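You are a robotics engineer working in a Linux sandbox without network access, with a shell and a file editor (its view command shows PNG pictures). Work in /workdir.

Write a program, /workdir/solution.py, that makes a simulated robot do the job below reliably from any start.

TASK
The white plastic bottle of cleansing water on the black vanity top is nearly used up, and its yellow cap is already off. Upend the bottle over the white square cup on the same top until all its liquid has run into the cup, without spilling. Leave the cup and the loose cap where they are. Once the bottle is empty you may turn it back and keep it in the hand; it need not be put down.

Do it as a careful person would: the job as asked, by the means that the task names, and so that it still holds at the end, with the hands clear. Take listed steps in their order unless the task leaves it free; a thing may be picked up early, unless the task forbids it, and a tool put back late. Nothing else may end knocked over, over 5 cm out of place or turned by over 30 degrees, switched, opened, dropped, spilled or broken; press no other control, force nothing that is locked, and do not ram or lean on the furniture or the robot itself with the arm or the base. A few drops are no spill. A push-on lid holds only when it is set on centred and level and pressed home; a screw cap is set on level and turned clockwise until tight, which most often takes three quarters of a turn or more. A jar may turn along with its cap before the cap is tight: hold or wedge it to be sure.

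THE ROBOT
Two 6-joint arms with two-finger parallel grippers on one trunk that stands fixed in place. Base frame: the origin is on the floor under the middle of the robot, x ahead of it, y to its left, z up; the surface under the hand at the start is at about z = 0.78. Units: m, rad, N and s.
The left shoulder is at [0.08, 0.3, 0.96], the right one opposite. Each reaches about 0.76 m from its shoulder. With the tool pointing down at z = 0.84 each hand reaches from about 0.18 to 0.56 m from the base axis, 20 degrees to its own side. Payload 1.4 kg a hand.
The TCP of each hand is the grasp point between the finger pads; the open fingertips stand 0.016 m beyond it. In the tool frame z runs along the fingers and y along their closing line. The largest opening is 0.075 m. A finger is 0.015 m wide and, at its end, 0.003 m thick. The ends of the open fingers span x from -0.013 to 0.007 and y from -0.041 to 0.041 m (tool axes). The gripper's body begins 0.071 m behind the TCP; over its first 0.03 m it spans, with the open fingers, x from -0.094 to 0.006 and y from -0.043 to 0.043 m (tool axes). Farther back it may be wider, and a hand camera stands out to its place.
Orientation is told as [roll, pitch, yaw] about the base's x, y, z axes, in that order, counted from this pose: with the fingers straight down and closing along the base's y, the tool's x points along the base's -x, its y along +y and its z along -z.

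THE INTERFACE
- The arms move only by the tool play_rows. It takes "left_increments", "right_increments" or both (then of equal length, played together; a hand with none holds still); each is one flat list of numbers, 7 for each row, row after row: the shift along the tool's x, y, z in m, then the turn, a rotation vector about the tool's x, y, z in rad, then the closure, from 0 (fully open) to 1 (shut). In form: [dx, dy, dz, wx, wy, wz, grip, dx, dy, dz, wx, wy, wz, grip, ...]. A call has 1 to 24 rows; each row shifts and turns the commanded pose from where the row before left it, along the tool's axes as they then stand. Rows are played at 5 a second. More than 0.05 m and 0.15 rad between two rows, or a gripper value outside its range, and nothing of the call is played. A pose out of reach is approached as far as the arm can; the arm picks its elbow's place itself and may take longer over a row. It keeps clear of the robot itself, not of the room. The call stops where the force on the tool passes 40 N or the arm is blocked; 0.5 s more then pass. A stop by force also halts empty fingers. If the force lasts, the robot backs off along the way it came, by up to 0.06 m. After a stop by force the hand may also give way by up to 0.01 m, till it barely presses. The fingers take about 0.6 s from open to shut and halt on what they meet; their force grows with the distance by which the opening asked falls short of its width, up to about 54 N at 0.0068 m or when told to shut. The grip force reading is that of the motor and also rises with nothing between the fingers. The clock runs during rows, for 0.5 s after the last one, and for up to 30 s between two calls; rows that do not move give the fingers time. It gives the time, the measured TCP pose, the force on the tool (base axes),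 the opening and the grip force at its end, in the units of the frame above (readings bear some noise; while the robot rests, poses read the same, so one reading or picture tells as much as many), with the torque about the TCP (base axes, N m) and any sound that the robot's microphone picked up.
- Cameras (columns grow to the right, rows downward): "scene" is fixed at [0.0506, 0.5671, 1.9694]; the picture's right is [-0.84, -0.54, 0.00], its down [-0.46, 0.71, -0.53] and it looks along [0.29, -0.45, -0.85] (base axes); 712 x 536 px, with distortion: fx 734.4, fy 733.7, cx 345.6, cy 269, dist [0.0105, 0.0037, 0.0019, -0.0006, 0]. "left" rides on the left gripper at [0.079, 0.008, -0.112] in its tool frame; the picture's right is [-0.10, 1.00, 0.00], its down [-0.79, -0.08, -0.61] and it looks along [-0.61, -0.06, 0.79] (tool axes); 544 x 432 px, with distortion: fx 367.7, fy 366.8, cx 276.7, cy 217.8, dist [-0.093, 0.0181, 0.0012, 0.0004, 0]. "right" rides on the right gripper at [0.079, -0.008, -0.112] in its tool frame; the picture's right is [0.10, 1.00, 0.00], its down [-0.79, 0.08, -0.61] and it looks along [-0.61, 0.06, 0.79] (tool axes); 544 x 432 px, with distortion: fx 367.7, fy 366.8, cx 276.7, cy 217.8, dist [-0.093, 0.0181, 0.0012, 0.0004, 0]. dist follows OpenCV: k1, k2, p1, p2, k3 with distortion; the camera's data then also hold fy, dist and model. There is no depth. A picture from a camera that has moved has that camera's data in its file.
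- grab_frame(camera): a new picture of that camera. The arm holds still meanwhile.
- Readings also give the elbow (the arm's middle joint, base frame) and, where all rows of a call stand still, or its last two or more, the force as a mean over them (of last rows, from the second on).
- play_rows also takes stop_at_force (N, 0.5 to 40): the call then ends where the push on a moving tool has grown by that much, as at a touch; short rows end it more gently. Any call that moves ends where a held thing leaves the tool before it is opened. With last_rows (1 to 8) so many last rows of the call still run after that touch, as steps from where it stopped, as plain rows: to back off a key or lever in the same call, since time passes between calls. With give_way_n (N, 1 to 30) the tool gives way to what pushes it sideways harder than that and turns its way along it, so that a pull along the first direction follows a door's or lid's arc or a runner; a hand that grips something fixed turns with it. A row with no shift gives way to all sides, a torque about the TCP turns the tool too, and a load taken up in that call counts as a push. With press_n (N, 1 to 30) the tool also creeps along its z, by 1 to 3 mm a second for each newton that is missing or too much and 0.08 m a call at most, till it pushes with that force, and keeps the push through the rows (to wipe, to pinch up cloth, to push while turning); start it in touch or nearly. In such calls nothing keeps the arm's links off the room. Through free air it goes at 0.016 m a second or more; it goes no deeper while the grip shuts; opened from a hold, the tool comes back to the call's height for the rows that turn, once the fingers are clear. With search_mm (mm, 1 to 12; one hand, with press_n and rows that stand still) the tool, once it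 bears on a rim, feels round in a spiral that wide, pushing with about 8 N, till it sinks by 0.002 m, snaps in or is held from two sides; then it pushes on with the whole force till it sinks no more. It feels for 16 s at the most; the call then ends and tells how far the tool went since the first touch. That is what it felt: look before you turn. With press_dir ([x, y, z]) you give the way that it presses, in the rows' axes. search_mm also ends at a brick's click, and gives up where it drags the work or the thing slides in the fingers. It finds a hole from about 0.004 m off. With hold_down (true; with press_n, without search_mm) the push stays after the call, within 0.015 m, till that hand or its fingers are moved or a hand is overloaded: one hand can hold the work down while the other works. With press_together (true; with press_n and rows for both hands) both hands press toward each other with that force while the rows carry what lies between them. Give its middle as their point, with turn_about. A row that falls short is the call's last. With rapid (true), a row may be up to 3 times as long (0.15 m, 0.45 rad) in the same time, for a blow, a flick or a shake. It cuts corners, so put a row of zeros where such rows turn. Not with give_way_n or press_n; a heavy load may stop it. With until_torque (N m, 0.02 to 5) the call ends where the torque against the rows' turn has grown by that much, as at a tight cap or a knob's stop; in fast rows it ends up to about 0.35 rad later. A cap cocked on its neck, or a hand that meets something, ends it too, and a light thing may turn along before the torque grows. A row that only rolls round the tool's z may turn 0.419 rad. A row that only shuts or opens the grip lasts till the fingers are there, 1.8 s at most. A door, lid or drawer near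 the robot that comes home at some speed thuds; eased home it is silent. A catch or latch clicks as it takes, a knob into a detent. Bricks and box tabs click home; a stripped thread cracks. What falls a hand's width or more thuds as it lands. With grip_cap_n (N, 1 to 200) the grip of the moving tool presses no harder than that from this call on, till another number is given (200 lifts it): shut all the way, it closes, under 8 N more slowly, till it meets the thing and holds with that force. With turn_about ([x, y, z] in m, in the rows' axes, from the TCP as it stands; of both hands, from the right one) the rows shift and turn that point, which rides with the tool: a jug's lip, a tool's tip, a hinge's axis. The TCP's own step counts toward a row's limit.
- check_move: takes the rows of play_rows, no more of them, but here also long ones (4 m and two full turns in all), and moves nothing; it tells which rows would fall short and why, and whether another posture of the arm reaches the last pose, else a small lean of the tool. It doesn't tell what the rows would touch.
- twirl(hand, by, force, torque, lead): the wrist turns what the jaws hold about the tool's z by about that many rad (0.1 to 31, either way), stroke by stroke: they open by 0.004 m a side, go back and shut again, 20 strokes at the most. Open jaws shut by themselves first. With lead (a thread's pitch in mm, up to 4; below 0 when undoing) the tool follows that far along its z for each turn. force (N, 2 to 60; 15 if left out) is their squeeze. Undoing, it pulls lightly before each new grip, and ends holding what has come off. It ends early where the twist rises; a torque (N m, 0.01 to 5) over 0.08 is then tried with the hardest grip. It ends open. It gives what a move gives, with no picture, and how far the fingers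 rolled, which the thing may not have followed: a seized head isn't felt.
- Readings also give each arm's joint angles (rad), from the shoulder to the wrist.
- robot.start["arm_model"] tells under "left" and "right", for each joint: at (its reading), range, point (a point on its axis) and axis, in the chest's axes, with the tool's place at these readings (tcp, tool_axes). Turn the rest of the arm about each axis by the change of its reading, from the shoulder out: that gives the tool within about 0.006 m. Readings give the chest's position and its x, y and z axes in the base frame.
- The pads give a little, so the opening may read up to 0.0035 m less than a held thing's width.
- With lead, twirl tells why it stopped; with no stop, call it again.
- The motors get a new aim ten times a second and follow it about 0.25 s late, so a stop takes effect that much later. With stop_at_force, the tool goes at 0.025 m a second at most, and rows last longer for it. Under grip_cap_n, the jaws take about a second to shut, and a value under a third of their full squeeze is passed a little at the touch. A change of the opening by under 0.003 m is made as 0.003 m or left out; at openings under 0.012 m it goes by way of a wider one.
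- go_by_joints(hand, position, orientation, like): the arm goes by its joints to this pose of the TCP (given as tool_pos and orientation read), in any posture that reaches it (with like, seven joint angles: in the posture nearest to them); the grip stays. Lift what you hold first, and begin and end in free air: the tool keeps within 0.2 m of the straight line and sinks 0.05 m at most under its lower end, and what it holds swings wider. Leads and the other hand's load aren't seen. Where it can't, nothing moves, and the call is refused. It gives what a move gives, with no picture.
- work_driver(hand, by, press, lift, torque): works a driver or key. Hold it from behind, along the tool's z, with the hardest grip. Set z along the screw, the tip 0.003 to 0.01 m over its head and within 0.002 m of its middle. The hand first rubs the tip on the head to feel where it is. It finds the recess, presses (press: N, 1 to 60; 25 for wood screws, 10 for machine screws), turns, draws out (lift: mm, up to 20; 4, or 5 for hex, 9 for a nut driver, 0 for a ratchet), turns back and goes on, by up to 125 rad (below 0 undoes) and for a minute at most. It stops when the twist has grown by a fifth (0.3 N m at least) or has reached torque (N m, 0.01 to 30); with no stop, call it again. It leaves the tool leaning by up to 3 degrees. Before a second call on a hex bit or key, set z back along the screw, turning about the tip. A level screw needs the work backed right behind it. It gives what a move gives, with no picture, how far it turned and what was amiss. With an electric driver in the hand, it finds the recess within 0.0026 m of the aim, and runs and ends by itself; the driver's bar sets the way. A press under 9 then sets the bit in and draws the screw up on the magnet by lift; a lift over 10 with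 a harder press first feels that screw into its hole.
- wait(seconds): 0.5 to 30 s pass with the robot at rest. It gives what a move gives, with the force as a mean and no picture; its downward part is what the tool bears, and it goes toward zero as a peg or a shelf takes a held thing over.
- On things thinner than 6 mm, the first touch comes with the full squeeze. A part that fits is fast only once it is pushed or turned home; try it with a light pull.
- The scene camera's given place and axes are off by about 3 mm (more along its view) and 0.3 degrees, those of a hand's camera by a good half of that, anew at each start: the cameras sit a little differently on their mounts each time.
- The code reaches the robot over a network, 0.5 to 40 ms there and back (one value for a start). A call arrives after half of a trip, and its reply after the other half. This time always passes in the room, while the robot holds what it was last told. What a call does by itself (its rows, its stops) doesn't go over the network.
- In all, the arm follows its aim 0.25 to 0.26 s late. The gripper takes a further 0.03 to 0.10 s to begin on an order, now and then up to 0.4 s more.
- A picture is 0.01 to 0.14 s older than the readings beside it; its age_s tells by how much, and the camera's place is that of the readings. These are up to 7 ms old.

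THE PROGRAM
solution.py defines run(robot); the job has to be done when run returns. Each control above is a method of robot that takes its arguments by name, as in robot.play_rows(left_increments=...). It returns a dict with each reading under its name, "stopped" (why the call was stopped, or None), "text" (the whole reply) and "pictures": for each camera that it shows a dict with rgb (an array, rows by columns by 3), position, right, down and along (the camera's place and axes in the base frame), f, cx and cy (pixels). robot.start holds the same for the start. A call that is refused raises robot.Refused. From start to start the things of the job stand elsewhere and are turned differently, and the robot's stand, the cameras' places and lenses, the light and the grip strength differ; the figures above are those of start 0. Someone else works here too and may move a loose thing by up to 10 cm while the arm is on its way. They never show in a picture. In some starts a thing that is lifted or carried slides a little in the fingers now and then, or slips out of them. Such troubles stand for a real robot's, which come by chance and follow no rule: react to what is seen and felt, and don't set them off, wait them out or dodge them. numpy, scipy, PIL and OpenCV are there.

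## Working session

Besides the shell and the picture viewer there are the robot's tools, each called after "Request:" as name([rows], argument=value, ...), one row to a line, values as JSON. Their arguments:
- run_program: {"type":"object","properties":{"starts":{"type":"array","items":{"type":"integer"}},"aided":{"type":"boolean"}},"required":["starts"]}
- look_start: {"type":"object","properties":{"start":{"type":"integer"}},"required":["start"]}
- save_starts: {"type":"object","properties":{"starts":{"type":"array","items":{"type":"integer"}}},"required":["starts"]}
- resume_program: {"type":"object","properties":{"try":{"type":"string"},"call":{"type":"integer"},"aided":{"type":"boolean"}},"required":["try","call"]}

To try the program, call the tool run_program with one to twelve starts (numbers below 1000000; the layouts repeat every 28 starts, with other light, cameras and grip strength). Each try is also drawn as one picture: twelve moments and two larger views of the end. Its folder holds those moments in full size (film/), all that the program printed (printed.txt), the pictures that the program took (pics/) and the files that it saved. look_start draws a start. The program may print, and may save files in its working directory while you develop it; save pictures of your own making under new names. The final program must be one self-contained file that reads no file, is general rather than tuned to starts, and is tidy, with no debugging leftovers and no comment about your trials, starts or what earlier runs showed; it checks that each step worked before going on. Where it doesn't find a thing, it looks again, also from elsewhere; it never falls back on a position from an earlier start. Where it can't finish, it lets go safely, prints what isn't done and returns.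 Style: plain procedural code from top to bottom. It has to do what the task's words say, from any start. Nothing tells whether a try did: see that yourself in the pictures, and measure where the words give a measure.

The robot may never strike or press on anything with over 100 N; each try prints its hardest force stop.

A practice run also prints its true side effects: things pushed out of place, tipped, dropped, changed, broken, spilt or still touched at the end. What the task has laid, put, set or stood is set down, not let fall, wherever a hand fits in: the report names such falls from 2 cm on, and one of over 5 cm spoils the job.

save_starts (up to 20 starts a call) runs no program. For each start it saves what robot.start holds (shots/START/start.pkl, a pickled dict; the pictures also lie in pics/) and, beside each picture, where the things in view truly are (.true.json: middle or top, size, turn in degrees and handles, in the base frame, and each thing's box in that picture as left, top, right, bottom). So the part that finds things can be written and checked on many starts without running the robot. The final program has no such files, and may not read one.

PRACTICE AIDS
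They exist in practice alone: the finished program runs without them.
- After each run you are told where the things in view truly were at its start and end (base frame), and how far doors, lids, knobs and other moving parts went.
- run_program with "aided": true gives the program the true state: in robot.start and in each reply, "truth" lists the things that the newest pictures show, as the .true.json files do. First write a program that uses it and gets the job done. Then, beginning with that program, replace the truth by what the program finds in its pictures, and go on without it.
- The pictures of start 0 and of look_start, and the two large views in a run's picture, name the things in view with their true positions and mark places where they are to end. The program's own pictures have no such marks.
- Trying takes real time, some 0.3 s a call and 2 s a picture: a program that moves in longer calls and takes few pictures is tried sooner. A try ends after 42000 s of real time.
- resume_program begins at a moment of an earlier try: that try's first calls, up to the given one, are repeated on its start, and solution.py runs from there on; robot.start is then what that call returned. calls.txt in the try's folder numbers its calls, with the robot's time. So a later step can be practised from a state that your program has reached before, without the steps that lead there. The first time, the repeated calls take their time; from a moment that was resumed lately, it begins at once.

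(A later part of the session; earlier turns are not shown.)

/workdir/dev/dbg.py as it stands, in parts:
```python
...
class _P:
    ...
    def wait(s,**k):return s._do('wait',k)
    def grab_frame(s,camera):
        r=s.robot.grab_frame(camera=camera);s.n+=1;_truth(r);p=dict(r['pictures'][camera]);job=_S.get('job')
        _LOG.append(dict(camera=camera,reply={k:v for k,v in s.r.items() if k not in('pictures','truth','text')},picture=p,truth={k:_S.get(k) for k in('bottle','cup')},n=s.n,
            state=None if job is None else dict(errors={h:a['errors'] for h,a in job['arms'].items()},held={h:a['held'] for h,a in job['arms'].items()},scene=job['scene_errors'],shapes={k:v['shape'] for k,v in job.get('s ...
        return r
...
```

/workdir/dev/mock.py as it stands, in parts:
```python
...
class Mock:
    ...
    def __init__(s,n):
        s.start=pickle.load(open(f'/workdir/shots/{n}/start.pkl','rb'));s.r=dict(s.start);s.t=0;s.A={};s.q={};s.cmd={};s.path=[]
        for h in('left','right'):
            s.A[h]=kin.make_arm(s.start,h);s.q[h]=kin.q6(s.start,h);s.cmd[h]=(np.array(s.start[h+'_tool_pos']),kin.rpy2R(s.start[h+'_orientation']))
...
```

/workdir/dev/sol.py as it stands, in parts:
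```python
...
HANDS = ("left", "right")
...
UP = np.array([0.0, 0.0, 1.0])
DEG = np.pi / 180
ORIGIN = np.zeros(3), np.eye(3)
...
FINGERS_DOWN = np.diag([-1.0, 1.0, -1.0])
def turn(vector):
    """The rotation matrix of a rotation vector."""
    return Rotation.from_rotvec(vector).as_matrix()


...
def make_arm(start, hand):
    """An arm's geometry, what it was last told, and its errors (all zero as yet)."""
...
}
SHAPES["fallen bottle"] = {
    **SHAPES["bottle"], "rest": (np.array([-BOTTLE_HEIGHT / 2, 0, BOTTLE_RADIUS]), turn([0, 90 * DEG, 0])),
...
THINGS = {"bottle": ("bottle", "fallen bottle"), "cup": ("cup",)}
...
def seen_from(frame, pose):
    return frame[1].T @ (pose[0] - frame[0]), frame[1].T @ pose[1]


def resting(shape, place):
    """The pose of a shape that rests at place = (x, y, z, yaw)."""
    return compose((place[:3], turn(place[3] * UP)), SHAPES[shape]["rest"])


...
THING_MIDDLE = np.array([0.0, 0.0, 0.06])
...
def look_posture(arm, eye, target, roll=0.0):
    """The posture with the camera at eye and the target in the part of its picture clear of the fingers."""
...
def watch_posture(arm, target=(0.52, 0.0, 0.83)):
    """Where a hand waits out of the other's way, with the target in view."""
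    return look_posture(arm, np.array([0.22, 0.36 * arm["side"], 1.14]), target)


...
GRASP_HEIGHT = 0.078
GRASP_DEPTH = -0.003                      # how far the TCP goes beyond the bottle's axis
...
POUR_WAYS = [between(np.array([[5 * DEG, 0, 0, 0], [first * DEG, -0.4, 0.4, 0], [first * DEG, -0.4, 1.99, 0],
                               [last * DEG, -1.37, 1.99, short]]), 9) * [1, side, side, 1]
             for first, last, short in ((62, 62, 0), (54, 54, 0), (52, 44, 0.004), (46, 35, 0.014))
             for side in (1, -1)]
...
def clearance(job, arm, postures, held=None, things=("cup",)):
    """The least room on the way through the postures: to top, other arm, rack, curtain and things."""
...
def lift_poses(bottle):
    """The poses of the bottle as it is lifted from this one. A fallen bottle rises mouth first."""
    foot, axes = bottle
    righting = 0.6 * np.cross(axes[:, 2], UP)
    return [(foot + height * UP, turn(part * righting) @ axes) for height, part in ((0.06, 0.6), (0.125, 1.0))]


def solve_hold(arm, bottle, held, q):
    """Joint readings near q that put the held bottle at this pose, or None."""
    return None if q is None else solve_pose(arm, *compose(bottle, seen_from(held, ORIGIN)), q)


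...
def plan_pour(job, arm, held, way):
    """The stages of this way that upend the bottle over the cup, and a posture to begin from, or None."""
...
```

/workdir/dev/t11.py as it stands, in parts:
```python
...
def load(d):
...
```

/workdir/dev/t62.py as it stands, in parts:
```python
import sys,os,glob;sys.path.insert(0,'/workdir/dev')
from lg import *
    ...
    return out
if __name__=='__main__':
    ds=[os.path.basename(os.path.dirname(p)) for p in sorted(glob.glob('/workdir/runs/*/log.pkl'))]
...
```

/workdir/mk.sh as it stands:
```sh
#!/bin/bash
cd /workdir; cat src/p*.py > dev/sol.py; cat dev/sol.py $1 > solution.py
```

```bash
cd /workdir; ls runs/037_start123/pics | tail -22 | tr '\n' ' '; cat > dev/t63.py <<'E'
import sys,glob,os,json,cv2,numpy as np
run=sys.argv[1];ims=[]
for d in sorted(glob.glob(f'/workdir/runs/{run}_*')):
    calls=[l.split() for l in open(d+'/calls.txt')]
    tw=[float(c[1]) for c in calls if c[3]=='wait'][-1]
    P=sorted(glob.glob(d+'/pics/*.png'))
    grabs=[c for c in calls if c[3]=='grab_frame']
    k=len([c for c in grabs if float(c[1])>=tw])
    P=P[-len(grabs):] if len(P)>=len(grabs) else P
    # the other hand's last picture before the wait, and the own hand's first picture after it
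    a,b=P[-k-1],P[-k]
    row=[]
    for p in (a,b):
        im=cv2.imread(p)[::-1,::-1].copy();row.append(im)
    row[0]=cv2.resize(row[0][150:432,110:434],(250,218));row[1]=cv2.resize(row[1][0:300,100:444],(250,218))
    t=np.hstack(row);cv2.putText(t,d.split('start')[-1],(4,20),0,.7,(0,255,255),2);ims.append(t)
while len(ims)%3:ims.append(np.zeros_like(ims[0]))
cv2.imwrite('/workdir/pics/v.png',np.vstack([np.hstack(ims[i:i+3]) for i in range(0,len(ims),3)]))
E
python dev/t63.py 037
```

```text
091_right.json 091_right.png 092_left.json 092_left.png 094_right.json 094_right.png 095_left.json 095_left.png 098_right.json 098_right.png 102_right.json 102_right.png 107_right.json 107_right.png 110_right.json 110_right.png 118_left.json 118_left.png 119_right.json 119_right.png 120_scene.json 120_scene.png 
```

View /workdir/pics/v.png

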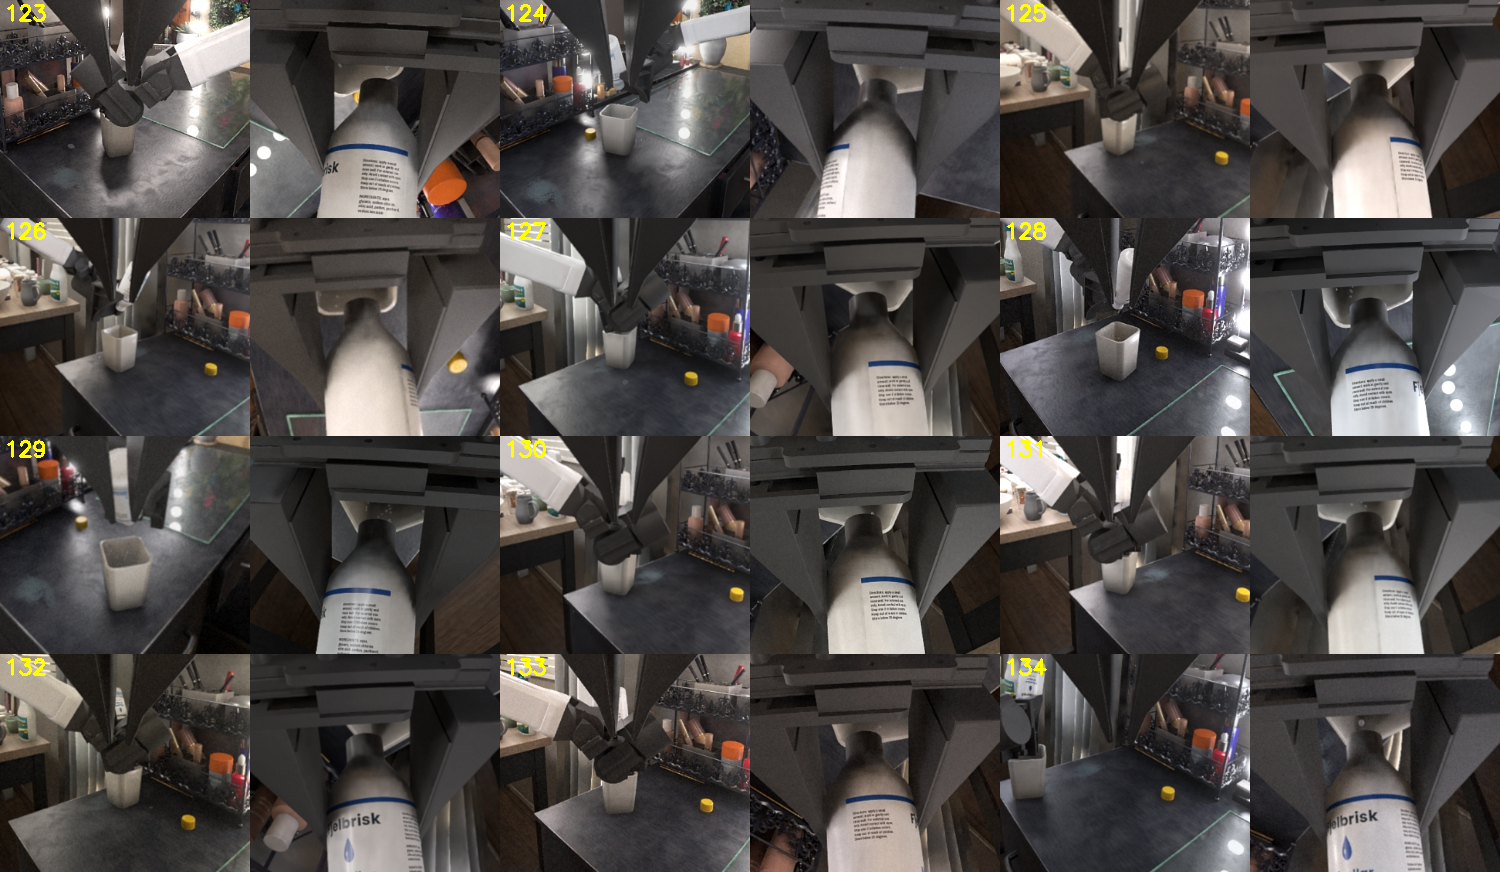

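```bash
cd /workdir; python -c "
import json;d=json.load(open('runs/037_start123/pics/120_scene.json'));print({k:v for k,v in d.items()})"; cat > dev/t64.py <<'E'
import sys,glob,os,json,cv2,numpy as np
run=sys.argv[1];ims=[]
CUP={123:(.611,-.042),124:(.607,-.052),125:(.572,.193),126:(.581,.163),127:(.633,.13),128:(.531,.03),129:(.433,.104),130:(.564,.103),131:(.553,.105),132:(.595,.12),133:(.601,.049),134:(.405,.135)}
for d in sorted(glob.glob(f'/workdir/runs/{run}_*')):
    n=int(d.split('start')[-1]);S=sorted(glob.glob(d+'/pics/*_scene.png'))
    row=[]
    first=[p for p in S if not p.split('/')[-1].startswith('000')][0]
    for p in (first,S[-1]):
        c=json.load(open(p[:-4]+'.json'));v=np.r_[CUP[n],.81]-c['position']
        x,y,z=[v@np.array(c[k]) for k in('right','down','along')];u,w=c['cx']+c['f']*x/z,c['cy']+c['f']*y/z
        r=.13*c['f']/z;im=cv2.imread(p)
        M=np.array([[125/r,0,125-u*125/r],[0,125/r,115-w*125/r]]);t=cv2.warpAffine(im,M,(250,230),flags=cv2.INTER_CUBIC)
        row.append(np.uint8(255*(t/255)**.75))
    t=np.hstack(row);cv2.putText(t,str(n),(4,20),0,.7,(0,255,255),2);ims.append(t)
cv2.imwrite('/workdir/pics/v.png',np.vstack([np.hstack(ims[i:i+3]) for i in range(0,len(ims),3)]))
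E
python dev/t64.py 037
```

```text
{'position': [0.0625, 0.6802, 1.8826], 'right': [-0.9009, -0.434, 0.0], 'down': [-0.3292, 0.6834, -0.6516], 'along': [0.2828, -0.587, -0.7586], 'f': 734.4, 'cx': 345.6, 'cy': 269.0, 'fy': 733.7, 'dist': [0.0105, 0.0037, 0.0019, -0.0006, 0], 'model': 'radial', 'age_s': 0.127}
```

View /workdir/pics/v.png

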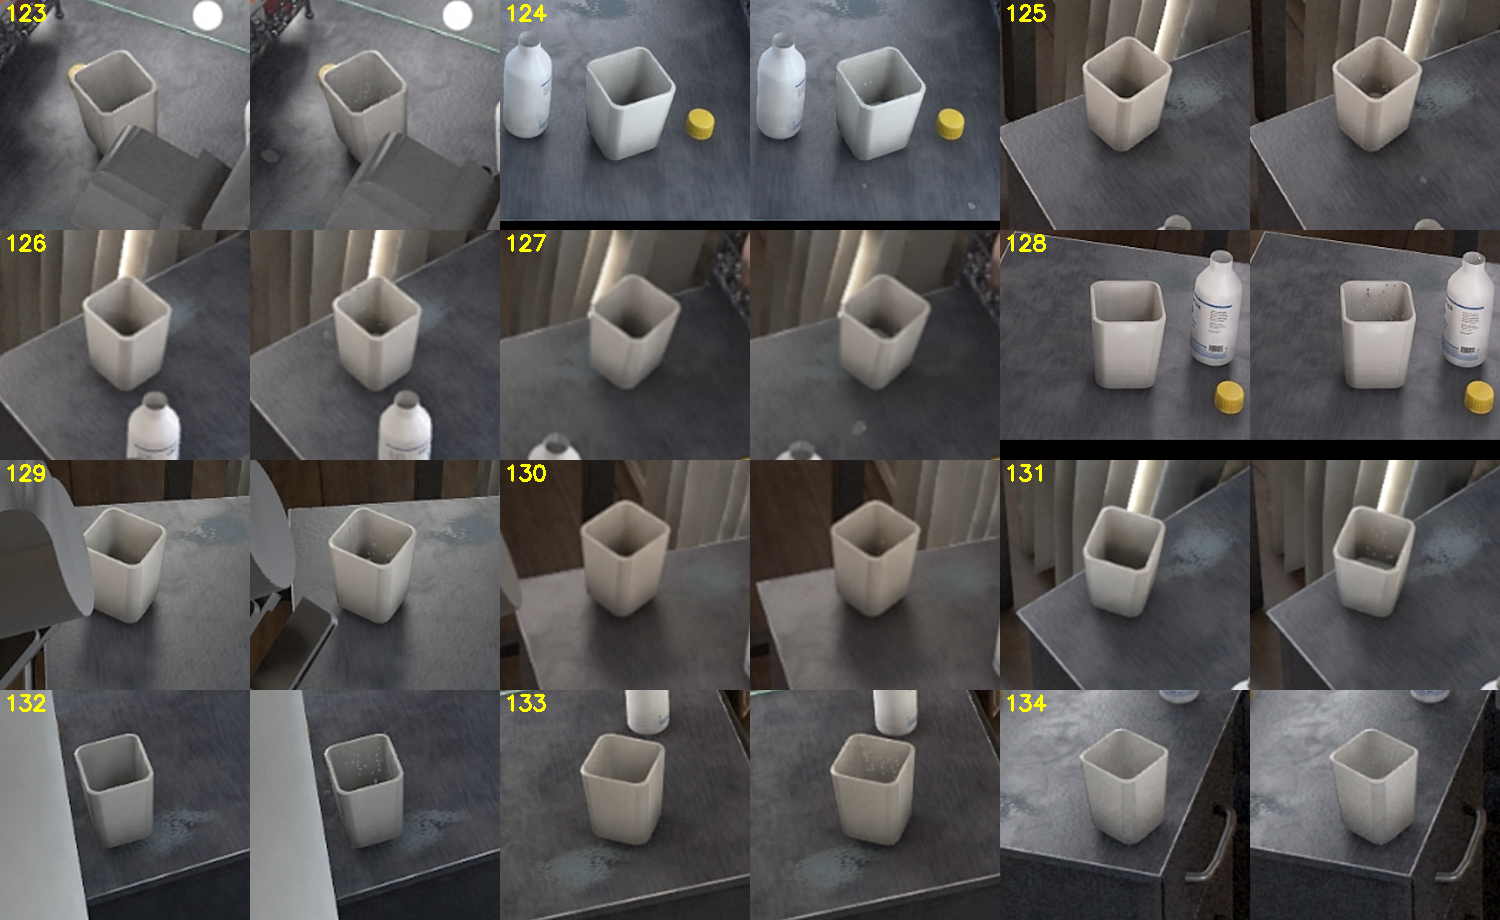

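Request:
run_program(starts=[135,136,137,138,139,140,141,142], aided=false)

```text
start 135: the program ran to its end; ended at 254 s after 127 calls; force stops 0; side effects: polish remover tipped; picture: runs/038_start135/film.png
truly, at the start (base frame, m): micellar water bottle middle [0.621, -0.002, 0.846], turned -123.0 degrees; square cup middle [0.477, -0.075, 0.826], turned 144.0 degrees; blush palette lid middle [0.454, -0.275, 0.662], turned to -0.0 degrees (shut 0.0, open 130.0); wide vanity drawer middle [0.522, -0.357, 0.682], slid to 0.024 (shut 0.0, open 0.281); contour palette lid middle [0.463, -0.425, 0.662], turned to -0.0 degrees (shut 0.0, open 130.0); glass plate middle [0.607, -0.509, 0.782], turned -88.0 degrees; lid middle [0.69, -0.09, 0.789], turned -90.0 degrees; top vanity drawer middle [0.542, -0.018, 0.653], slid to 0.0 (shut 0.0, open 0.281); cuticle oil cap middle [0.816, -0.241, 0.864], turned -90.0 degrees; wedge perfume bottle middle [0.817, -0.282, 0.822], turned -90.0 degrees; serum cap middle [0.79, -0.139, 0.906], turned -90.0 degrees; serum bottle middle [0.79, -0.139, 0.857], turned -90.0 degrees; cuticle oil bottle middle [0.816, -0.241, 0.834], turned -90.0 degrees; lash case lid middle [0.817, -0.199, 0.818], turned to -0.0 degrees (shut 0.0, open 100.0); lash case middle [0.817, -0.199, 0.806], turned -90.0 degrees; foundation cap middle [0.792, 0.108, 0.911], turned -90.0 degrees
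truly, at the end (base frame, m): micellar water bottle middle [0.697, 0.057, 0.804], turned -26.0 degrees; square cup middle [0.477, -0.075, 0.826], turned 144.0 degrees
truly, parts that move: blush palette lid turns from 0 (shut) to 130 (open) degrees: -0 at the start, -0 to -0 on the way, -0 at the end; wide vanity drawer slides from 0 (shut) to 281 (open) mm: 24 at the start, 24 to 24 on the way, 24 at the end; contour palette lid turns from 0 (shut) to 130 (open) degrees: -0 at the start, -0 to -0 on the way, -0 at the end; top vanity drawer slides from 0 (shut) to 281 (open) mm: 0 at the start, 0 to 0 on the way, 0 at the end; lash case lid turns from 0 (shut) to 100 (open) degrees: -0 at the start, -0 to -0 on the way, -0 at the end; trinket box lid turns from 0 (shut) to 95 (open) degrees: -0 at the start, -0 to -0 on the way, -0 at the end; palette lid turns from 0 (shut) to 130 (open) degrees: -0 at the start, -0 to -0 on the way, -0 at the end
Trouble: the bottle slipped out of the fingers
Trouble: neither hand can take the bottle and upend it over the cup
Trouble: neither hand can take the bottle and upend it over the cup
Trouble: neither hand can take the bottle and upend it over the cup
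Trouble: neither hand can take the bottle and upend it over the cup
Not done: the bottle has not been emptied into the cup.

start 136: the program ran to its end; ended at 143 s after 99 calls; force stops 0; side effects: none; picture: runs/038_start136/film.png
truly, at the start (base frame, m): micellar water bottle middle [0.612, -0.119, 0.846], turned 22.0 degrees; square cup middle [0.59, 0.044, 0.826], turned 93.0 degrees; wide vanity drawer middle [0.472, -0.307, 0.682], slid to 0.024 (shut 0.0, open 0.281); contour palette lid middle [0.413, -0.375, 0.662], turned to -0.0 degrees (shut 0.0, open 130.0); blush palette lid middle [0.404, -0.225, 0.662], turned to -0.0 degrees (shut 0.0, open 130.0); contour palette middle [0.413, -0.375, 0.653], turned -99.0 degrees; blush palette middle [0.404, -0.225, 0.653], turned -84.0 degrees; glass plate middle [0.557, -0.459, 0.782], turned -88.0 degrees; top vanity drawer middle [0.492, 0.032, 0.653], slid to 0.0 (shut 0.0, open 0.281); lid middle [0.64, -0.04, 0.789], turned -90.0 degrees; serum bottle middle [0.74, -0.089, 0.857], turned -90.0 degrees; palette lid middle [0.76, 0.092, 0.793], turned to -0.0 degrees (shut 0.0, open 130.0); eyeshadow palette middle [0.76, 0.092, 0.784], turned -89.0 degrees; end vanity drawer middle [0.498, -0.674, 0.682], slid to 0.0 (shut 0.0, open 0.281); night cream cap middle [0.744, -0.039, 0.891], turned -90.0 degrees; night cream jar middle [0.744, -0.039, 0.852], turned -90.0 degrees
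truly, at the end (base frame, m): micellar water bottle middle [0.614, -0.116, 0.847], turned 13.0 degrees; square cup middle [0.59, 0.044, 0.826], turned 93.0 degrees
truly, parts that move: wide vanity drawer slides from 0 (shut) to 281 (open) mm: 24 at the start, 24 to 24 on the way, 24 at the end; contour palette lid turns from 0 (shut) to 130 (open) degrees: -0 at the start, -0 to -0 on the way, -0 at the end; blush palette lid turns from 0 (shut) to 130 (open) degrees: -0 at the start, -0 to -0 on the way, -0 at the end; top vanity drawer slides from 0 (shut) to 281 (open) mm: 0 at the start, 0 to 0 on the way, 0 at the end; palette lid turns from 0 (shut) to 130 (open) degrees: -0 at the start, -0 to -0 on the way, -0 at the end; end vanity drawer slides from 0 (shut) to 281 (open) mm: 0 at the start, 0 to 0 on the way, 0 at the end; mirror colour key slides from 0 (shut) to 2 (open) mm: -0 at the start, -0 to -0 on the way, -0 at the end; mirror power key slides from 0 (shut) to 2 (open) mm: -0 at the start, -0 to -0 on the way, -0 at the end
Done: the bottle was upended over the cup and has drained.

start 137: the program ran to its end; ended at 140 s after 96 calls; force stops 0; side effects: none; picture: runs/038_start137/film.png
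truly, at the start (base frame, m): micellar water bottle middle [0.478, -0.071, 0.846], turned 109.0 degrees; square cup middle [0.438, 0.047, 0.826], turned -124.0 degrees; wide vanity drawer middle [0.522, -0.307, 0.682], slid to 0.024 (shut 0.0, open 0.281); blush palette lid middle [0.454, -0.225, 0.662], turned to -0.0 degrees (shut 0.0, open 130.0); contour palette lid middle [0.463, -0.375, 0.662], turned to -0.0 degrees (shut 0.0, open 130.0); glass plate middle [0.607, -0.459, 0.782], turned -88.0 degrees; top vanity drawer middle [0.542, 0.032, 0.653], slid to 0.0 (shut 0.0, open 0.281); lid middle [0.69, -0.04, 0.789], turned -90.0 degrees; foundation bottle middle [0.792, 0.158, 0.862], turned -90.0 degrees; mirror colour key middle [0.797, -0.42, 0.789], slid to -0.0 (shut 0.0, open 0.002); wedge perfume bottle middle [0.817, -0.232, 0.822], turned -90.0 degrees; cuticle oil cap middle [0.816, -0.191, 0.864], turned -90.0 degrees; cuticle oil bottle middle [0.816, -0.191, 0.834], turned -90.0 degrees; mirror power key middle [0.797, -0.456, 0.789], slid to -0.0 (shut 0.0, open 0.002); concealer tube cap middle [0.796, 0.106, 0.913], turned -90.0 degrees; serum cap middle [0.79, -0.089, 0.906], turned -90.0 degrees
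truly, at the end (base frame, m): micellar water bottle middle [0.479, -0.069, 0.847], turned 100.0 degrees; square cup middle [0.438, 0.047, 0.826], turned -124.0 degrees
truly, parts that move: wide vanity drawer slides from 0 (shut) to 281 (open) mm: 24 at the start, 24 to 24 on the way, 24 at the end; blush palette lid turns from 0 (shut) to 130 (open) degrees: -0 at the start, -0 to -0 on the way, -0 at the end; contour palette lid turns from 0 (shut) to 130 (open) degrees: -0 at the start, -0 to -0 on the way, -0 at the end; top vanity drawer slides from 0 (shut) to 281 (open) mm: 0 at the start, 0 to 0 on the way, 0 at the end; mirror colour key slides from 0 (shut) to 2 (open) mm: -0 at the start, -0 to -0 on the way, -0 at the end; mirror power key slides from 0 (shut) to 2 (open) mm: -0 at the start, -0 to -0 on the way, -0 at the end; trinket box lid turns from 0 (shut) to 95 (open) degrees: -0 at the start, -0 to -0 on the way, -0 at the end; lash case lid turns from 0 (shut) to 100 (open) degrees: -0 at the start, -0 to -0 on the way, -0 at the end
Done: the bottle was upended over the cup and has drained.

start 138: the program ran to its end; ended at 140 s after 103 calls; force stops 0; side effects: none; picture: runs/038_start138/film.png
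truly, at the start (base frame, m): micellar water bottle middle [0.45, 0.061, 0.846], turned -130.0 degrees; square cup middle [0.635, 0.134, 0.826], turned -6.0 degrees; wide vanity drawer middle [0.472, -0.257, 0.682], slid to 0.024 (shut 0.0, open 0.281); glass plate middle [0.557, -0.409, 0.782], turned -88.0 degrees; contour palette lid middle [0.413, -0.325, 0.662], turned to -0.0 degrees (shut 0.0, open 130.0); contour palette middle [0.413, -0.325, 0.653], turned -99.0 degrees; blush palette lid middle [0.404, -0.175, 0.662], turned to -0.0 degrees (shut 0.0, open 130.0); blush palette middle [0.404, -0.175, 0.653], turned -84.0 degrees; top vanity drawer middle [0.492, 0.082, 0.653], slid to 0.0 (shut 0.0, open 0.281); foundation cap middle [0.742, 0.208, 0.911], turned -90.0 degrees; foundation bottle middle [0.742, 0.208, 0.862], turned -90.0 degrees; mirror power key middle [0.747, -0.406, 0.789], slid to -0.0 (shut 0.0, open 0.002); concealer tube cap middle [0.746, 0.156, 0.913], turned -90.0 degrees; mirror dimmer key middle [0.747, -0.442, 0.789], slid to -0.0 (shut 0.0, open 0.002); lid middle [0.64, 0.01, 0.789], turned -90.0 degrees; wedge perfume bottle middle [0.767, -0.182, 0.822], turned -90.0 degrees
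truly, at the end (base frame, m): micellar water bottle middle [0.452, 0.062, 0.846], turned -136.0 degrees; square cup middle [0.635, 0.134, 0.826], turned -6.0 degrees; glass plate middle [0.557, -0.409, 0.782], turned -88.0 degrees
truly, parts that move: wide vanity drawer slides from 0 (shut) to 281 (open) mm: 24 at the start, 24 to 24 on the way, 24 at the end; contour palette lid turns from 0 (shut) to 130 (open) degrees: -0 at the start, -0 to -0 on the way, -0 at the end; blush palette lid turns from 0 (shut) to 130 (open) degrees: -0 at the start, -0 to -0 on the way, -0 at the end; top vanity drawer slides from 0 (shut) to 281 (open) mm: 0 at the start, 0 to 0 on the way, 0 at the end; mirror power key slides from 0 (shut) to 2 (open) mm: -0 at the start, -0 to -0 on the way, -0 at the end; mirror dimmer key slides from 0 (shut) to 2 (open) mm: -0 at the start, -0 to -0 on the way, -0 at the end; end vanity drawer slides from 0 (shut) to 281 (open) mm: 0 at the start, 0 to 0 on the way, 0 at the end; mirror colour key slides from 0 (shut) to 2 (open) mm: -0 at the start, -0 to -0 on the way, -0 at the end
Done: the bottle was upended over the cup and has drained.

start 139: the program ran to its end; ended at 144 s after 101 calls; force stops 0; side effects: none; picture: runs/038_start139/film.png
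truly, at the start (base frame, m): micellar water bottle middle [0.586, -0.01, 0.846], turned -53.0 degrees; square cup middle [0.479, 0.044, 0.826], turned -69.0 degrees; wide vanity drawer middle [0.522, -0.307, 0.682], slid to 0.024 (shut 0.0, open 0.281); blush palette lid middle [0.454, -0.225, 0.662], turned to -0.0 degrees (shut 0.0, open 130.0); contour palette lid middle [0.463, -0.375, 0.662], turned to -0.0 degrees (shut 0.0, open 130.0); glass plate middle [0.607, -0.459, 0.782], turned -88.0 degrees; top vanity drawer middle [0.542, 0.032, 0.653], slid to 0.0 (shut 0.0, open 0.281); lid middle [0.69, -0.04, 0.789], turned -90.0 degrees; foundation cap middle [0.792, 0.158, 0.911], turned -90.0 degrees; foundation bottle middle [0.792, 0.158, 0.862], turned -90.0 degrees; water jug middle [0.51, 0.71, 0.83], turned -70.0 degrees; concealer tube cap middle [0.796, 0.106, 0.913], turned -90.0 degrees; serum cap middle [0.79, -0.089, 0.906], turned -90.0 degrees; serum bottle middle [0.79, -0.089, 0.857], turned -90.0 degrees
truly, at the end (base frame, m): micellar water bottle middle [0.585, -0.009, 0.847], turned -53.0 degrees; square cup middle [0.479, 0.044, 0.826], turned -69.0 degrees
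truly, parts that move: wide vanity drawer slides from 0 (shut) to 281 (open) mm: 24 at the start, 24 to 24 on the way, 24 at the end; blush palette lid turns from 0 (shut) to 130 (open) degrees: -0 at the start, -0 to -0 on the way, -0 at the end; contour palette lid turns from 0 (shut) to 130 (open) degrees: -0 at the start, -0 to -0 on the way, -0 at the end; top vanity drawer slides from 0 (shut) to 281 (open) mm: 0 at the start, 0 to 0 on the way, 0 at the end; mirror colour key slides from 0 (shut) to 2 (open) mm: -0 at the start, -0 to -0 on the way, -0 at the end; mirror power key slides from 0 (shut) to 2 (open) mm: -0 at the start, -0 to -0 on the way, -0 at the end; trinket box lid turns from 0 (shut) to 95 (open) degrees: -0 at the start, -0 to -0 on the way, -0 at the end; lash case lid turns from 0 (shut) to 100 (open) degrees: -0 at the start, -0 to -0 on the way, -0 at the end
Done: the bottle was upended over the cup and has drained.

start 140: the program ran to its end; ended at 143 s after 100 calls; force stops 0; side effects: none; picture: runs/038_start140/film.png
truly, at the start (base frame, m): micellar water bottle middle [0.531, -0.07, 0.846], turned -112.0 degrees; square cup middle [0.473, 0.081, 0.826], turned -72.0 degrees; wide vanity drawer middle [0.522, -0.307, 0.682], slid to 0.024 (shut 0.0, open 0.281); blush palette lid middle [0.454, -0.225, 0.662], turned to -0.0 degrees (shut 0.0, open 130.0); contour palette lid middle [0.463, -0.375, 0.662], turned to -0.0 degrees (shut 0.0, open 130.0); glass plate middle [0.607, -0.459, 0.782], turned -88.0 degrees; top vanity drawer middle [0.542, 0.032, 0.653], slid to 0.0 (shut 0.0, open 0.281); lid middle [0.69, -0.04, 0.789], turned -90.0 degrees; foundation bottle middle [0.792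, 0.158, 0.862], turned -90.0 degrees; cuticle oil bottle middle [0.816, -0.191, 0.834], turned -90.0 degrees; serum cap middle [0.79, -0.089, 0.906], turned -90.0 degrees; serum bottle middle [0.79, -0.089, 0.857], turned -90.0 degrees
truly, at the end (base frame, m): micellar water bottle middle [0.531, -0.07, 0.847], turned -112.0 degrees; square cup middle [0.473, 0.081, 0.826], turned -72.0 degrees
truly, parts that move: wide vanity drawer slides from 0 (shut) to 281 (open) mm: 24 at the start, 24 to 24 on the way, 24 at the end; blush palette lid turns from 0 (shut) to 130 (open) degrees: -0 at the start, -0 to -0 on the way, -0 at the end; contour palette lid turns from 0 (shut) to 130 (open) degrees: -0 at the start, -0 to -0 on the way, -0 at the end; top vanity drawer slides from 0 (shut) to 281 (open) mm: 0 at the start, 0 to 0 on the way, 0 at the end; mirror colour key slides from 0 (shut) to 2 (open) mm: -0 at the start, -0 to -0 on the way, -0 at the end; mirror power key slides from 0 (shut) to 2 (open) mm: -0 at the start, -0 to -0 on the way, -0 at the end; trinket box lid turns from 0 (shut) to 95 (open) degrees: -0 at the start, -0 to -0 on the way, -0 at the end; lash case lid turns from 0 (shut) to 100 (open) degrees: -0 at the start, -0 to -0 on the way, -0 at the end
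Done: the bottle was upended over the cup and has drained.

start 141: the program ran to its end; ended at 142 s after 100 calls; force stops 0; side effects: none; picture: runs/038_start141/film.png
truly, at the start (base frame, m): micellar water bottle middle [0.453, -0.162, 0.846], turned 126.0 degrees; square cup middle [0.458, 0.054, 0.826], turned 123.0 degrees; blush palette lid middle [0.454, -0.275, 0.662], turned to -0.0 degrees (shut 0.0, open 130.0); wide vanity drawer middle [0.522, -0.357, 0.682], slid to 0.024 (shut 0.0, open 0.281); contour palette lid middle [0.463, -0.425, 0.662], turned to -0.0 degrees (shut 0.0, open 130.0); glass plate middle [0.607, -0.509, 0.782], turned -88.0 degrees; lid middle [0.69, -0.09, 0.789], turned -90.0 degrees; top vanity drawer middle [0.542, -0.018, 0.653], slid to 0.0 (shut 0.0, open 0.281); foundation bottle middle [0.792, 0.108, 0.862], turned -90.0 degrees; spray bottle middle [0.635, 0.68, 0.915], turned -90.0 degrees
truly, at the end (base frame, m): micellar water bottle middle [0.452, -0.165, 0.847], turned 127.0 degrees; square cup middle [0.458, 0.054, 0.826], turned 123.0 degrees
truly, parts that move: blush palette lid turns from 0 (shut) to 130 (open) degrees: -0 at the start, -0 to -0 on the way, -0 at the end; wide vanity drawer slides from 0 (shut) to 281 (open) mm: 24 at the start, 24 to 24 on the way, 24 at the end; contour palette lid turns from 0 (shut) to 130 (open) degrees: -0 at the start, -0 to -0 on the way, -0 at the end; top vanity drawer slides from 0 (shut) to 281 (open) mm: 0 at the start, 0 to 0 on the way, 0 at the end; lash case lid turns from 0 (shut) to 100 (open) degrees: -0 at the start, -0 to -0 on the way, -0 at the end; mirror colour key slides from 0 (shut) to 2 (open)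 mm: -0 at the start, -0 to -0 on the way, -0 at the end; trinket box lid turns from 0 (shut) to 95 (open) degrees: -0 at the start, -0 to -0 on the way, -0 at the end; second vanity drawer slides from 0 (shut) to 281 (open) mm: 0 at the start, 0 to 0 on the way, 0 at the end
Done: the bottle was upended over the cup and has drained.

start 142: the program ran to its end; ended at 140 s after 101 calls; force stops 0; side effects: none; picture: runs/038_start142/film.png
truly, at the start (base frame, m): micellar water bottle middle [0.62, -0.068, 0.846], turned -66.0 degrees; square cup middle [0.535, 0.054, 0.826], turned -164.0 degrees; contour palette lid middle [0.463, -0.325, 0.662], turned to -0.0 degrees (shut 0.0, open 130.0); wide vanity drawer middle [0.522, -0.257, 0.682], slid to 0.024 (shut 0.0, open 0.281); contour palette middle [0.463, -0.325, 0.653], turned -99.0 degrees; glass plate middle [0.607, -0.409, 0.782], turned -88.0 degrees; blush palette lid middle [0.454, -0.175, 0.662], turned to -0.0 degrees (shut 0.0, open 130.0); top vanity drawer middle [0.542, 0.082, 0.653], slid to 0.0 (shut 0.0, open 0.281); foundation cap middle [0.792, 0.208, 0.911], turned -90.0 degrees; foundation bottle middle [0.792, 0.208, 0.862], turned -90.0 degrees; end vanity drawer middle [0.548, -0.624, 0.682], slid to 0.0 (shut 0.0, open 0.281); lid middle [0.69, 0.01, 0.789], turned -90.0 degrees; concealer tube cap middle [0.796, 0.156, 0.913], turned -90.0 degrees; concealer tube middle [0.796, 0.126, 0.866], turned -90.0 degrees; wedge perfume bottle middle [0.817, -0.182, 0.822], turned -90.0 degrees; cuticle oil cap middle [0.816, -0.141, 0.864], turned -90.0 degrees
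truly, at the end (base frame, m): micellar water bottle middle [0.615, -0.058, 0.847], turned -68.0 degrees; square cup middle [0.535, 0.054, 0.826], turned -164.0 degrees
truly, parts that move: contour palette lid turns from 0 (shut) to 130 (open) degrees: -0 at the start, -0 to -0 on the way, -0 at the end; wide vanity drawer slides from 0 (shut) to 281 (open) mm: 24 at the start, 24 to 24 on the way, 24 at the end; blush palette lid turns from 0 (shut) to 130 (open) degrees: -0 at the start, -0 to -0 on the way, -0 at the end; top vanity drawer slides from 0 (shut) to 281 (open) mm: 0 at the start, 0 to 0 on the way, 0 at the end; end vanity drawer slides from 0 (shut) to 281 (open) mm: 0 at the start, 0 to 0 on the way, 0 at the end; mirror colour key slides from 0 (shut) to 2 (open) mm: -0 at the start, -0 to -0 on the way, -0 at the end; mirror power key slides from 0 (shut) to 2 (open) mm: -0 at the start, -0 to -0 on the way, -0 at the end; mirror dimmer key slides from 0 (shut) to 2 (open) mm: -0 at the start, -0 to -0 on the way, -0 at the end
Done: the bottle was upended over the cup and has drained.
```

View /workdir/runs/038_start135/film.png

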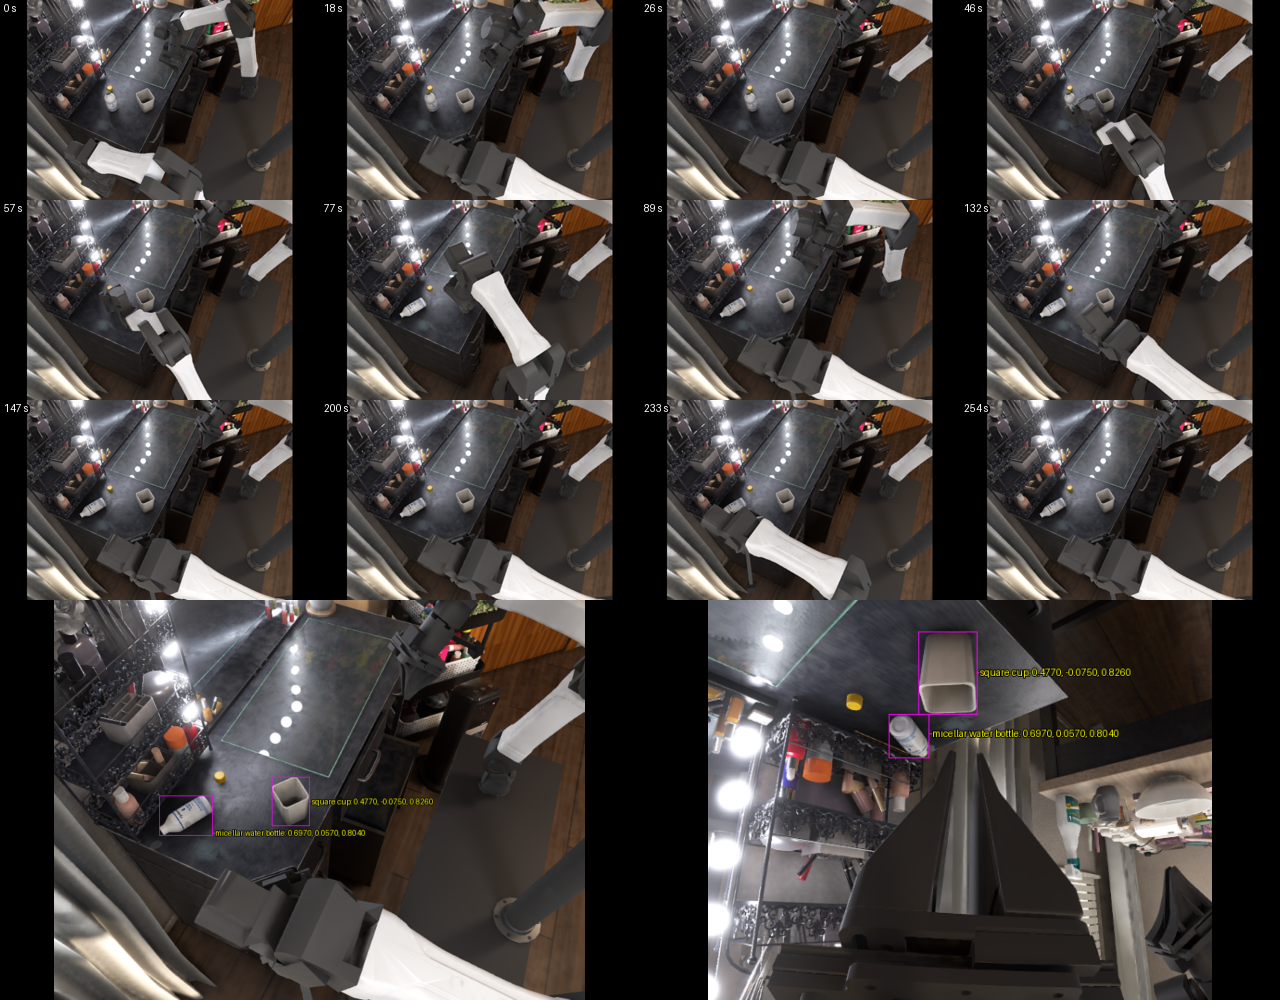

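```bash
cd /workdir; for d in 038_start135 037_start127 035_start115; do sed -n 34,48p runs/$d/calls.txt | sed 's/ s / /' | tr '\n' ';'; echo; done; grep -l "left the tool" runs/*/out.txt | while read f; do echo $f $(grep -h -m1 "left the tool" $f | cut -c1-45) $(grep -h -m1 GRASP $f) $(grep -h -m1 "TRUE MOVE" $f | tr -s ' '); done
```

```text
34 50.9 grab_frame;35 50.9 grab_frame;36 53.2 play_rows;37 55.3 play_rows;38 57.2 play_rows;39 57.2 grab_frame;40 61.1 play_rows;41 63.5 play_rows;42 64.8 play_rows;43 68.9 play_rows;44 71.4 play_rows;45 71.5 grab_frame;46 73.7 play_rows;47 73.7 grab_frame;48 76.7 play_rows;
34 50.2 grab_frame;35 52.3 play_rows;36 54.2 play_rows;37 56.2 play_rows;38 56.2 grab_frame;39 58.3 play_rows;40 60.6 play_rows;41 62.6 play_rows;42 66.1 play_rows;43 68.3 play_rows;44 68.3 grab_frame;45 70.3 play_rows;46 70.4 grab_frame;47 73.3 play_rows;48 73.4 grab_frame;
34 54.0 grab_frame;35 54.0 grab_frame;36 56.7 play_rows;37 59.0 play_rows;38 61.0 play_rows;39 61.0 grab_frame;40 63.8 play_rows;41 66.1 play_rows;42 68.0 play_rows;43 72.2 play_rows;44 74.3 play_rows;45 74.3 grab_frame;46 76.3 play_rows;47 76.3 grab_frame;48 79.2 play_rows;
runs/021_start35/out.txt !!STOP 42 stopped in row 5 (left hand): the h [21 t26] GRASP left 0 20 8.6
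runs/021_start37/out.txt !!STOP 40 stopped in row 7 (left hand): the h [21 t26] GRASP left 0 20 7.7
runs/023_start63/out.txt !!STOP 41 stopped in row 6 (left hand): the h [21 t25] GRASP left 0 20 8.7
runs/025_start63/out.txt !!STOP 101 stopped in row 13 (left hand): the [24 t92] GRASP left 0 -40 5.3
runs/029_start73/out.txt !!STOP 58 stopped in row 6 (right hand): the [21 t26] GRASP right 0 20 5.7
runs/035_start115/out.txt !!STOP 40 stopped in row 6 (left hand): the h [21 t26] GRASP left 0 20 6.8
```

```bash
cd /workdir; cat > solution.py <<'E'
def run(robot):
    out=[]
    def note(r):
        p=robot.grab_frame(camera='left');robot.grab_frame(camera='right');T=robot.grab_frame(camera='scene')['truth'];T=T.get('things',T) if isinstance(T,dict) else T
        b=[t for t in T if 'micellar' in t['name']]
        out.append(f"{r['time']:.1f} {r['stopped']} {r['left_tool_pos']} {r['left_orientation']} w{r['left_gripper_width']} f{r['left_gripper_force']} {[(t['centre'],t.get('tilt')) for t in b]}")
    out.append(robot.start['text'][:500])
    note(robot.start);note(robot.wait(seconds=2))
    open('out.txt','w').write('\n'.join(out))
E
```

```text
(no output)
```

Request:
resume_program(try="038_start135", call=40, aided=true)

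```text
start 135: the program ran to its end; ended at 64 s after 7 calls; force stops 0; side effects: polish remover tipped; picture: runs/039_start135/film.png
truly, at the start (base frame, m): micellar water bottle middle [0.621, -0.002, 0.846], turned -123.0 degrees; square cup middle [0.477, -0.075, 0.826], turned 144.0 degrees; blush palette lid middle [0.454, -0.275, 0.662], turned to -0.0 degrees (shut 0.0, open 130.0); wide vanity drawer middle [0.522, -0.357, 0.682], slid to 0.024 (shut 0.0, open 0.281); contour palette lid middle [0.463, -0.425, 0.662], turned to -0.0 degrees (shut 0.0, open 130.0); glass plate middle [0.607, -0.509, 0.782], turned -88.0 degrees; lid middle [0.69, -0.09, 0.789], turned -90.0 degrees; top vanity drawer middle [0.542, -0.018, 0.653], slid to 0.0 (shut 0.0, open 0.281); cuticle oil cap middle [0.816, -0.241, 0.864], turned -90.0 degrees; wedge perfume bottle middle [0.817, -0.282, 0.822], turned -90.0 degrees; serum cap middle [0.79, -0.139, 0.906], turned -90.0 degrees; serum bottle middle [0.79, -0.139, 0.857], turned -90.0 degrees; cuticle oil bottle middle [0.816, -0.241, 0.834], turned -90.0 degrees; lash case lid middle [0.817, -0.199, 0.818], turned to -0.0 degrees (shut 0.0, open 100.0); lash case middle [0.817, -0.199, 0.806], turned -90.0 degrees; foundation cap middle [0.792, 0.108, 0.911], turned -90.0 degrees
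truly, at the end (base frame, m): micellar water bottle middle [0.697, 0.057, 0.804], turned -26.0 degrees; square cup middle [0.477, -0.075, 0.826], turned 144.0 degrees; eye pencil middle [0.798, 0.006, 1.026], turned -90.0 degrees; blush stick cap middle [0.796, -0.023, 0.897], turned -90.0 degrees; concealer tube cap middle [0.796, 0.056, 0.913], turned -90.0 degrees; brow pencil middle [0.816, -0.045, 1.021], turned -90.0 degrees; eye pencil cap middle [0.798, 0.042, 1.073], turned -90.0 degrees; pencil tub middle [0.825, -0.021, 1.007], turned -90.0 degrees; cosmetics rack middle [0.827, -0.008, 1.025], turned -90.0 degrees; night cream cap middle [0.794, -0.089, 0.891], turned -90.0 degrees; foundation cap middle [0.792, 0.108, 0.911], turned -90.0 degrees; concealer tube middle [0.796, 0.026, 0.866], turned -90.0 degrees; lid middle [0.69, -0.09, 0.789], turned -90.0 degrees; blush stick middle [0.796, -0.023, 0.856], turned -90.0 degrees; mascara tube middle [0.834, 0.01, 1.03], turned -90.0 degrees; lip gloss middle [0.834, -0.052, 1.024], turned -90.0 degrees
truly, parts that move: blush palette lid turns from 0 (shut) to 130 (open) degrees: -0 at the start, -0 to -0 on the way, -0 at the end; wide vanity drawer slides from 0 (shut) to 281 (open) mm: 24 at the start, 24 to 24 on the way, 24 at the end; contour palette lid turns from 0 (shut) to 130 (open) degrees: -0 at the start, -0 to -0 on the way, -0 at the end; top vanity drawer slides from 0 (shut) to 281 (open) mm: 0 at the start, 0 to 0 on the way, 0 at the end; lash case lid turns from 0 (shut) to 100 (open) degrees: -0 at the start, -0 to -0 on the way, -0 at the end; trinket box lid turns from 0 (shut) to 95 (open) degrees: -0 at the start, -0 to -0 on the way, -0 at the end; palette lid turns from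 0 (shut) to 130 (open) degrees: -0 at the start, -0 to -0 on the way, -0 at the end
```

```bash
cd /workdir; ./mk.sh; cat runs/039_start135/out.txt; ls runs/039_start135/pics | grep png | tr '\n' ' '; ls runs/038_start135/pics | grep png | sed -n 20,27p | tr '\n' ' '
```

```text
time: 61.1
left_tool_pos: [0.62, -0.0004, 0.9732]
left_orientation: [0.03, -1.18, -0.536]
left_wrist_force: [0.4, -0.4, 0.0]
left_ft_torque: [0.05, 0.07, 0.04]
left_gripper_width: 0.0221
left_gripper_force: 0.1
left_joint angles: [0.49, 0.677, 0.0, 1.377, -0.091, 1.559, -0.017]
left_elbow: [0.223, 0.2132, 1.166]
right_tool_pos: [0.3103, -0.2687, 1.0853]
right_orientation: [0.11, -0.562, 0.635]
right_wrist_force: [-0.9, 0.1, -0.4]
right_ft_torque: [0.0, -0.03, 0.04]
right_gripper_width: 0.0085
ri
61.1 stopped in row 11 (left hand): the held thing left the tool; the commanded pose is now the measured one [0.62, -0.0004, 0.9732] [0.03, -1.18, -0.536] w0.0221 f0.1 [([0.697, 0.057, 0.804], 90)]
63.7 None [0.6197, -0.0007, 0.9733] [0.032, -1.18, -0.538] w0.0 f28.5 [([0.697, 0.057, 0.804], 90)]050_left.png 051_right.png 052_scene.png 054_left.png 055_right.png 056_scene.png 035_scene.png 038_left.png 039_right.png 040_scene.png 045_left.png 053_left.png 055_left.png 058_left.png 
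```

```bash
cd /workdir; cat > dev/t65.py <<'E'
import sys,pickle,json,glob,collections;sys.path.insert(0,'/workdir/dev')
import numpy as np,sol
from sol import *
def layout(n):
    start=pickle.load(open(f'/workdir/shots/{n}/start.pkl','rb'));T={}
    for f in glob.glob(f'/workdir/shots/{n}/pics/*.true.json'):
        t=json.load(open(f));t=t.get('things',t) if isinstance(t,dict) else t
        T.update({x['name']:x for x in t})
    job={'reply':start,'arms':{h:make_arm(start,h) for h in HANDS},'emptied':False}
    for a in job['arms'].values():a['q']=watch_posture(a)
    d=np.array(T['top vanity drawer']['centre'][:2]);job['rack']=d+[.222,.16]
    c=T['square cup'];job['stand']={'cup':{'shape':'cup','place':np.r_[c['centre'][:2],.78,c['yaw']*DEG]}}
    return job,np.array(T['micellar water bottle']['centre'][:2])
def why(job,arm,swing,pitch):
    stand=job['stand']['bottle'];foot,axes=resting(stand['shape'],stand['place']);middle=foot+axes@THING_MIDDLE
    bearing=np.arctan2(*(middle-arm['points'][0])[1::-1]);axes=axes@turn(swing*UP)
    tool=np.array([GRASP_DEPTH,0,GRASP_HEIGHT]),turn([0,pitch-np.pi/2,0])@FINGERS_DOWN;held=seen_from(tool,ORIGIN)
    eye=middle+turn((bearing+np.clip(swing,-.6,.6))*UP)@[-.29,0,.98-middle[2]];P=[look_posture(arm,eye,middle)]
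    for b in [(foot-back*axes[:,0]+up*UP,axes) for back,up in((.075,.005),(.04,.002),(0,0))]+lift_poses((foot,axes)):P.append(solve_hold(arm,b,held,P[-1]))
    if P[-1] is None:return 'ik%d'%[p is None for p in P].index(True)
    r=[clearance(job,arm,[watch_posture(arm),*P[:2]],things=THINGS),clearance(job,arm,P[1:4]),clearance(job,arm,P[4:],held)]
    if min(r)<.003:return 'room%d'%np.argmin(r)
    return 'OK' if any(plan_pour(job,arm,held,w) for w in POUR_WAYS) else 'nopour'
if __name__=='__main__':
    job,b=layout(23);print(job['rack'],b)
    job['stand']['bottle']={'shape':'fallen bottle','place':np.r_[.697,.057,.78,38*DEG]}
    for h,arm in job['arms'].items():
        for p in (-72,-64,-56,-48,-40,-30,-15,0,20):print(h,p,[why(job,arm,s*DEG,p*DEG) for s in(-30,-20,-10,0,10,20,30)])
E
python dev/t65.py; grep -h "^rack" runs/034_start113/out.txt | cut -c1-30
```

```text
[0.764 0.142] [ 0.621 -0.002]
left -72 ['room1', 'ik3', 'ik1', 'ik1', 'ik1', 'ik1', 'ik1']
left -64 ['room1', 'ik3', 'ik1', 'ik1', 'ik1', 'ik1', 'ik1']
left -56 ['room1', 'ik2', 'ik1', 'ik1', 'ik1', 'ik1', 'ik1']
left -48 ['room1', 'ik1', 'ik1', 'ik1', 'ik1', 'ik1', 'ik1']
left -40 ['ik3', 'ik1', 'ik1', 'ik1', 'ik1', 'ik1', 'ik1']
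left -30 ['ik2', 'ik1', 'ik1', 'ik1', 'ik1', 'ik1', 'ik1']
left -15 ['ik1', 'ik1', 'ik1', 'ik1', 'ik1', 'ik1', 'ik1']
left 0 ['ik1', 'ik1', 'ik1', 'ik1', 'ik1', 'ik1', 'ik1']
left 20 ['ik1', 'ik1', 'ik1', 'ik1', 'ik1', 'ik1', 'ik1']
right -72 ['ik0', 'room1', 'room1', 'ik1', 'ik1', 'ik1', 'ik0']
right -64 ['ik0', 'ik1', 'ik1', 'ik1', 'ik1', 'ik1', 'ik0']
right -56 ['ik0', 'ik1', 'ik1', 'ik1', 'ik1', 'ik1', 'ik0']
right -48 ['ik0', 'ik1', 'ik1', 'ik1', 'ik1', 'ik1', 'ik0']
right -40 ['ik0', 'ik1', 'ik1', 'ik1', 'ik1', 'ik1', 'ik0']
right -30 ['ik0', 'ik1', 'ik1', 'ik1', 'ik1', 'ik1', 'ik0']
right -15 ['ik0', 'ik1', 'ik1', 'ik1', 'ik1', 'ik1', 'ik0']
right 0 ['ik0', 'ik1', 'ik1', 'ik1', 'ik1', 'ik1', 'ik0']
right 20 ['ik0', 'ik1', 'ik1', 'ik1', 'ik1', 'ik1', 'ik0']
rack [757. 130.] {'left': arra
```

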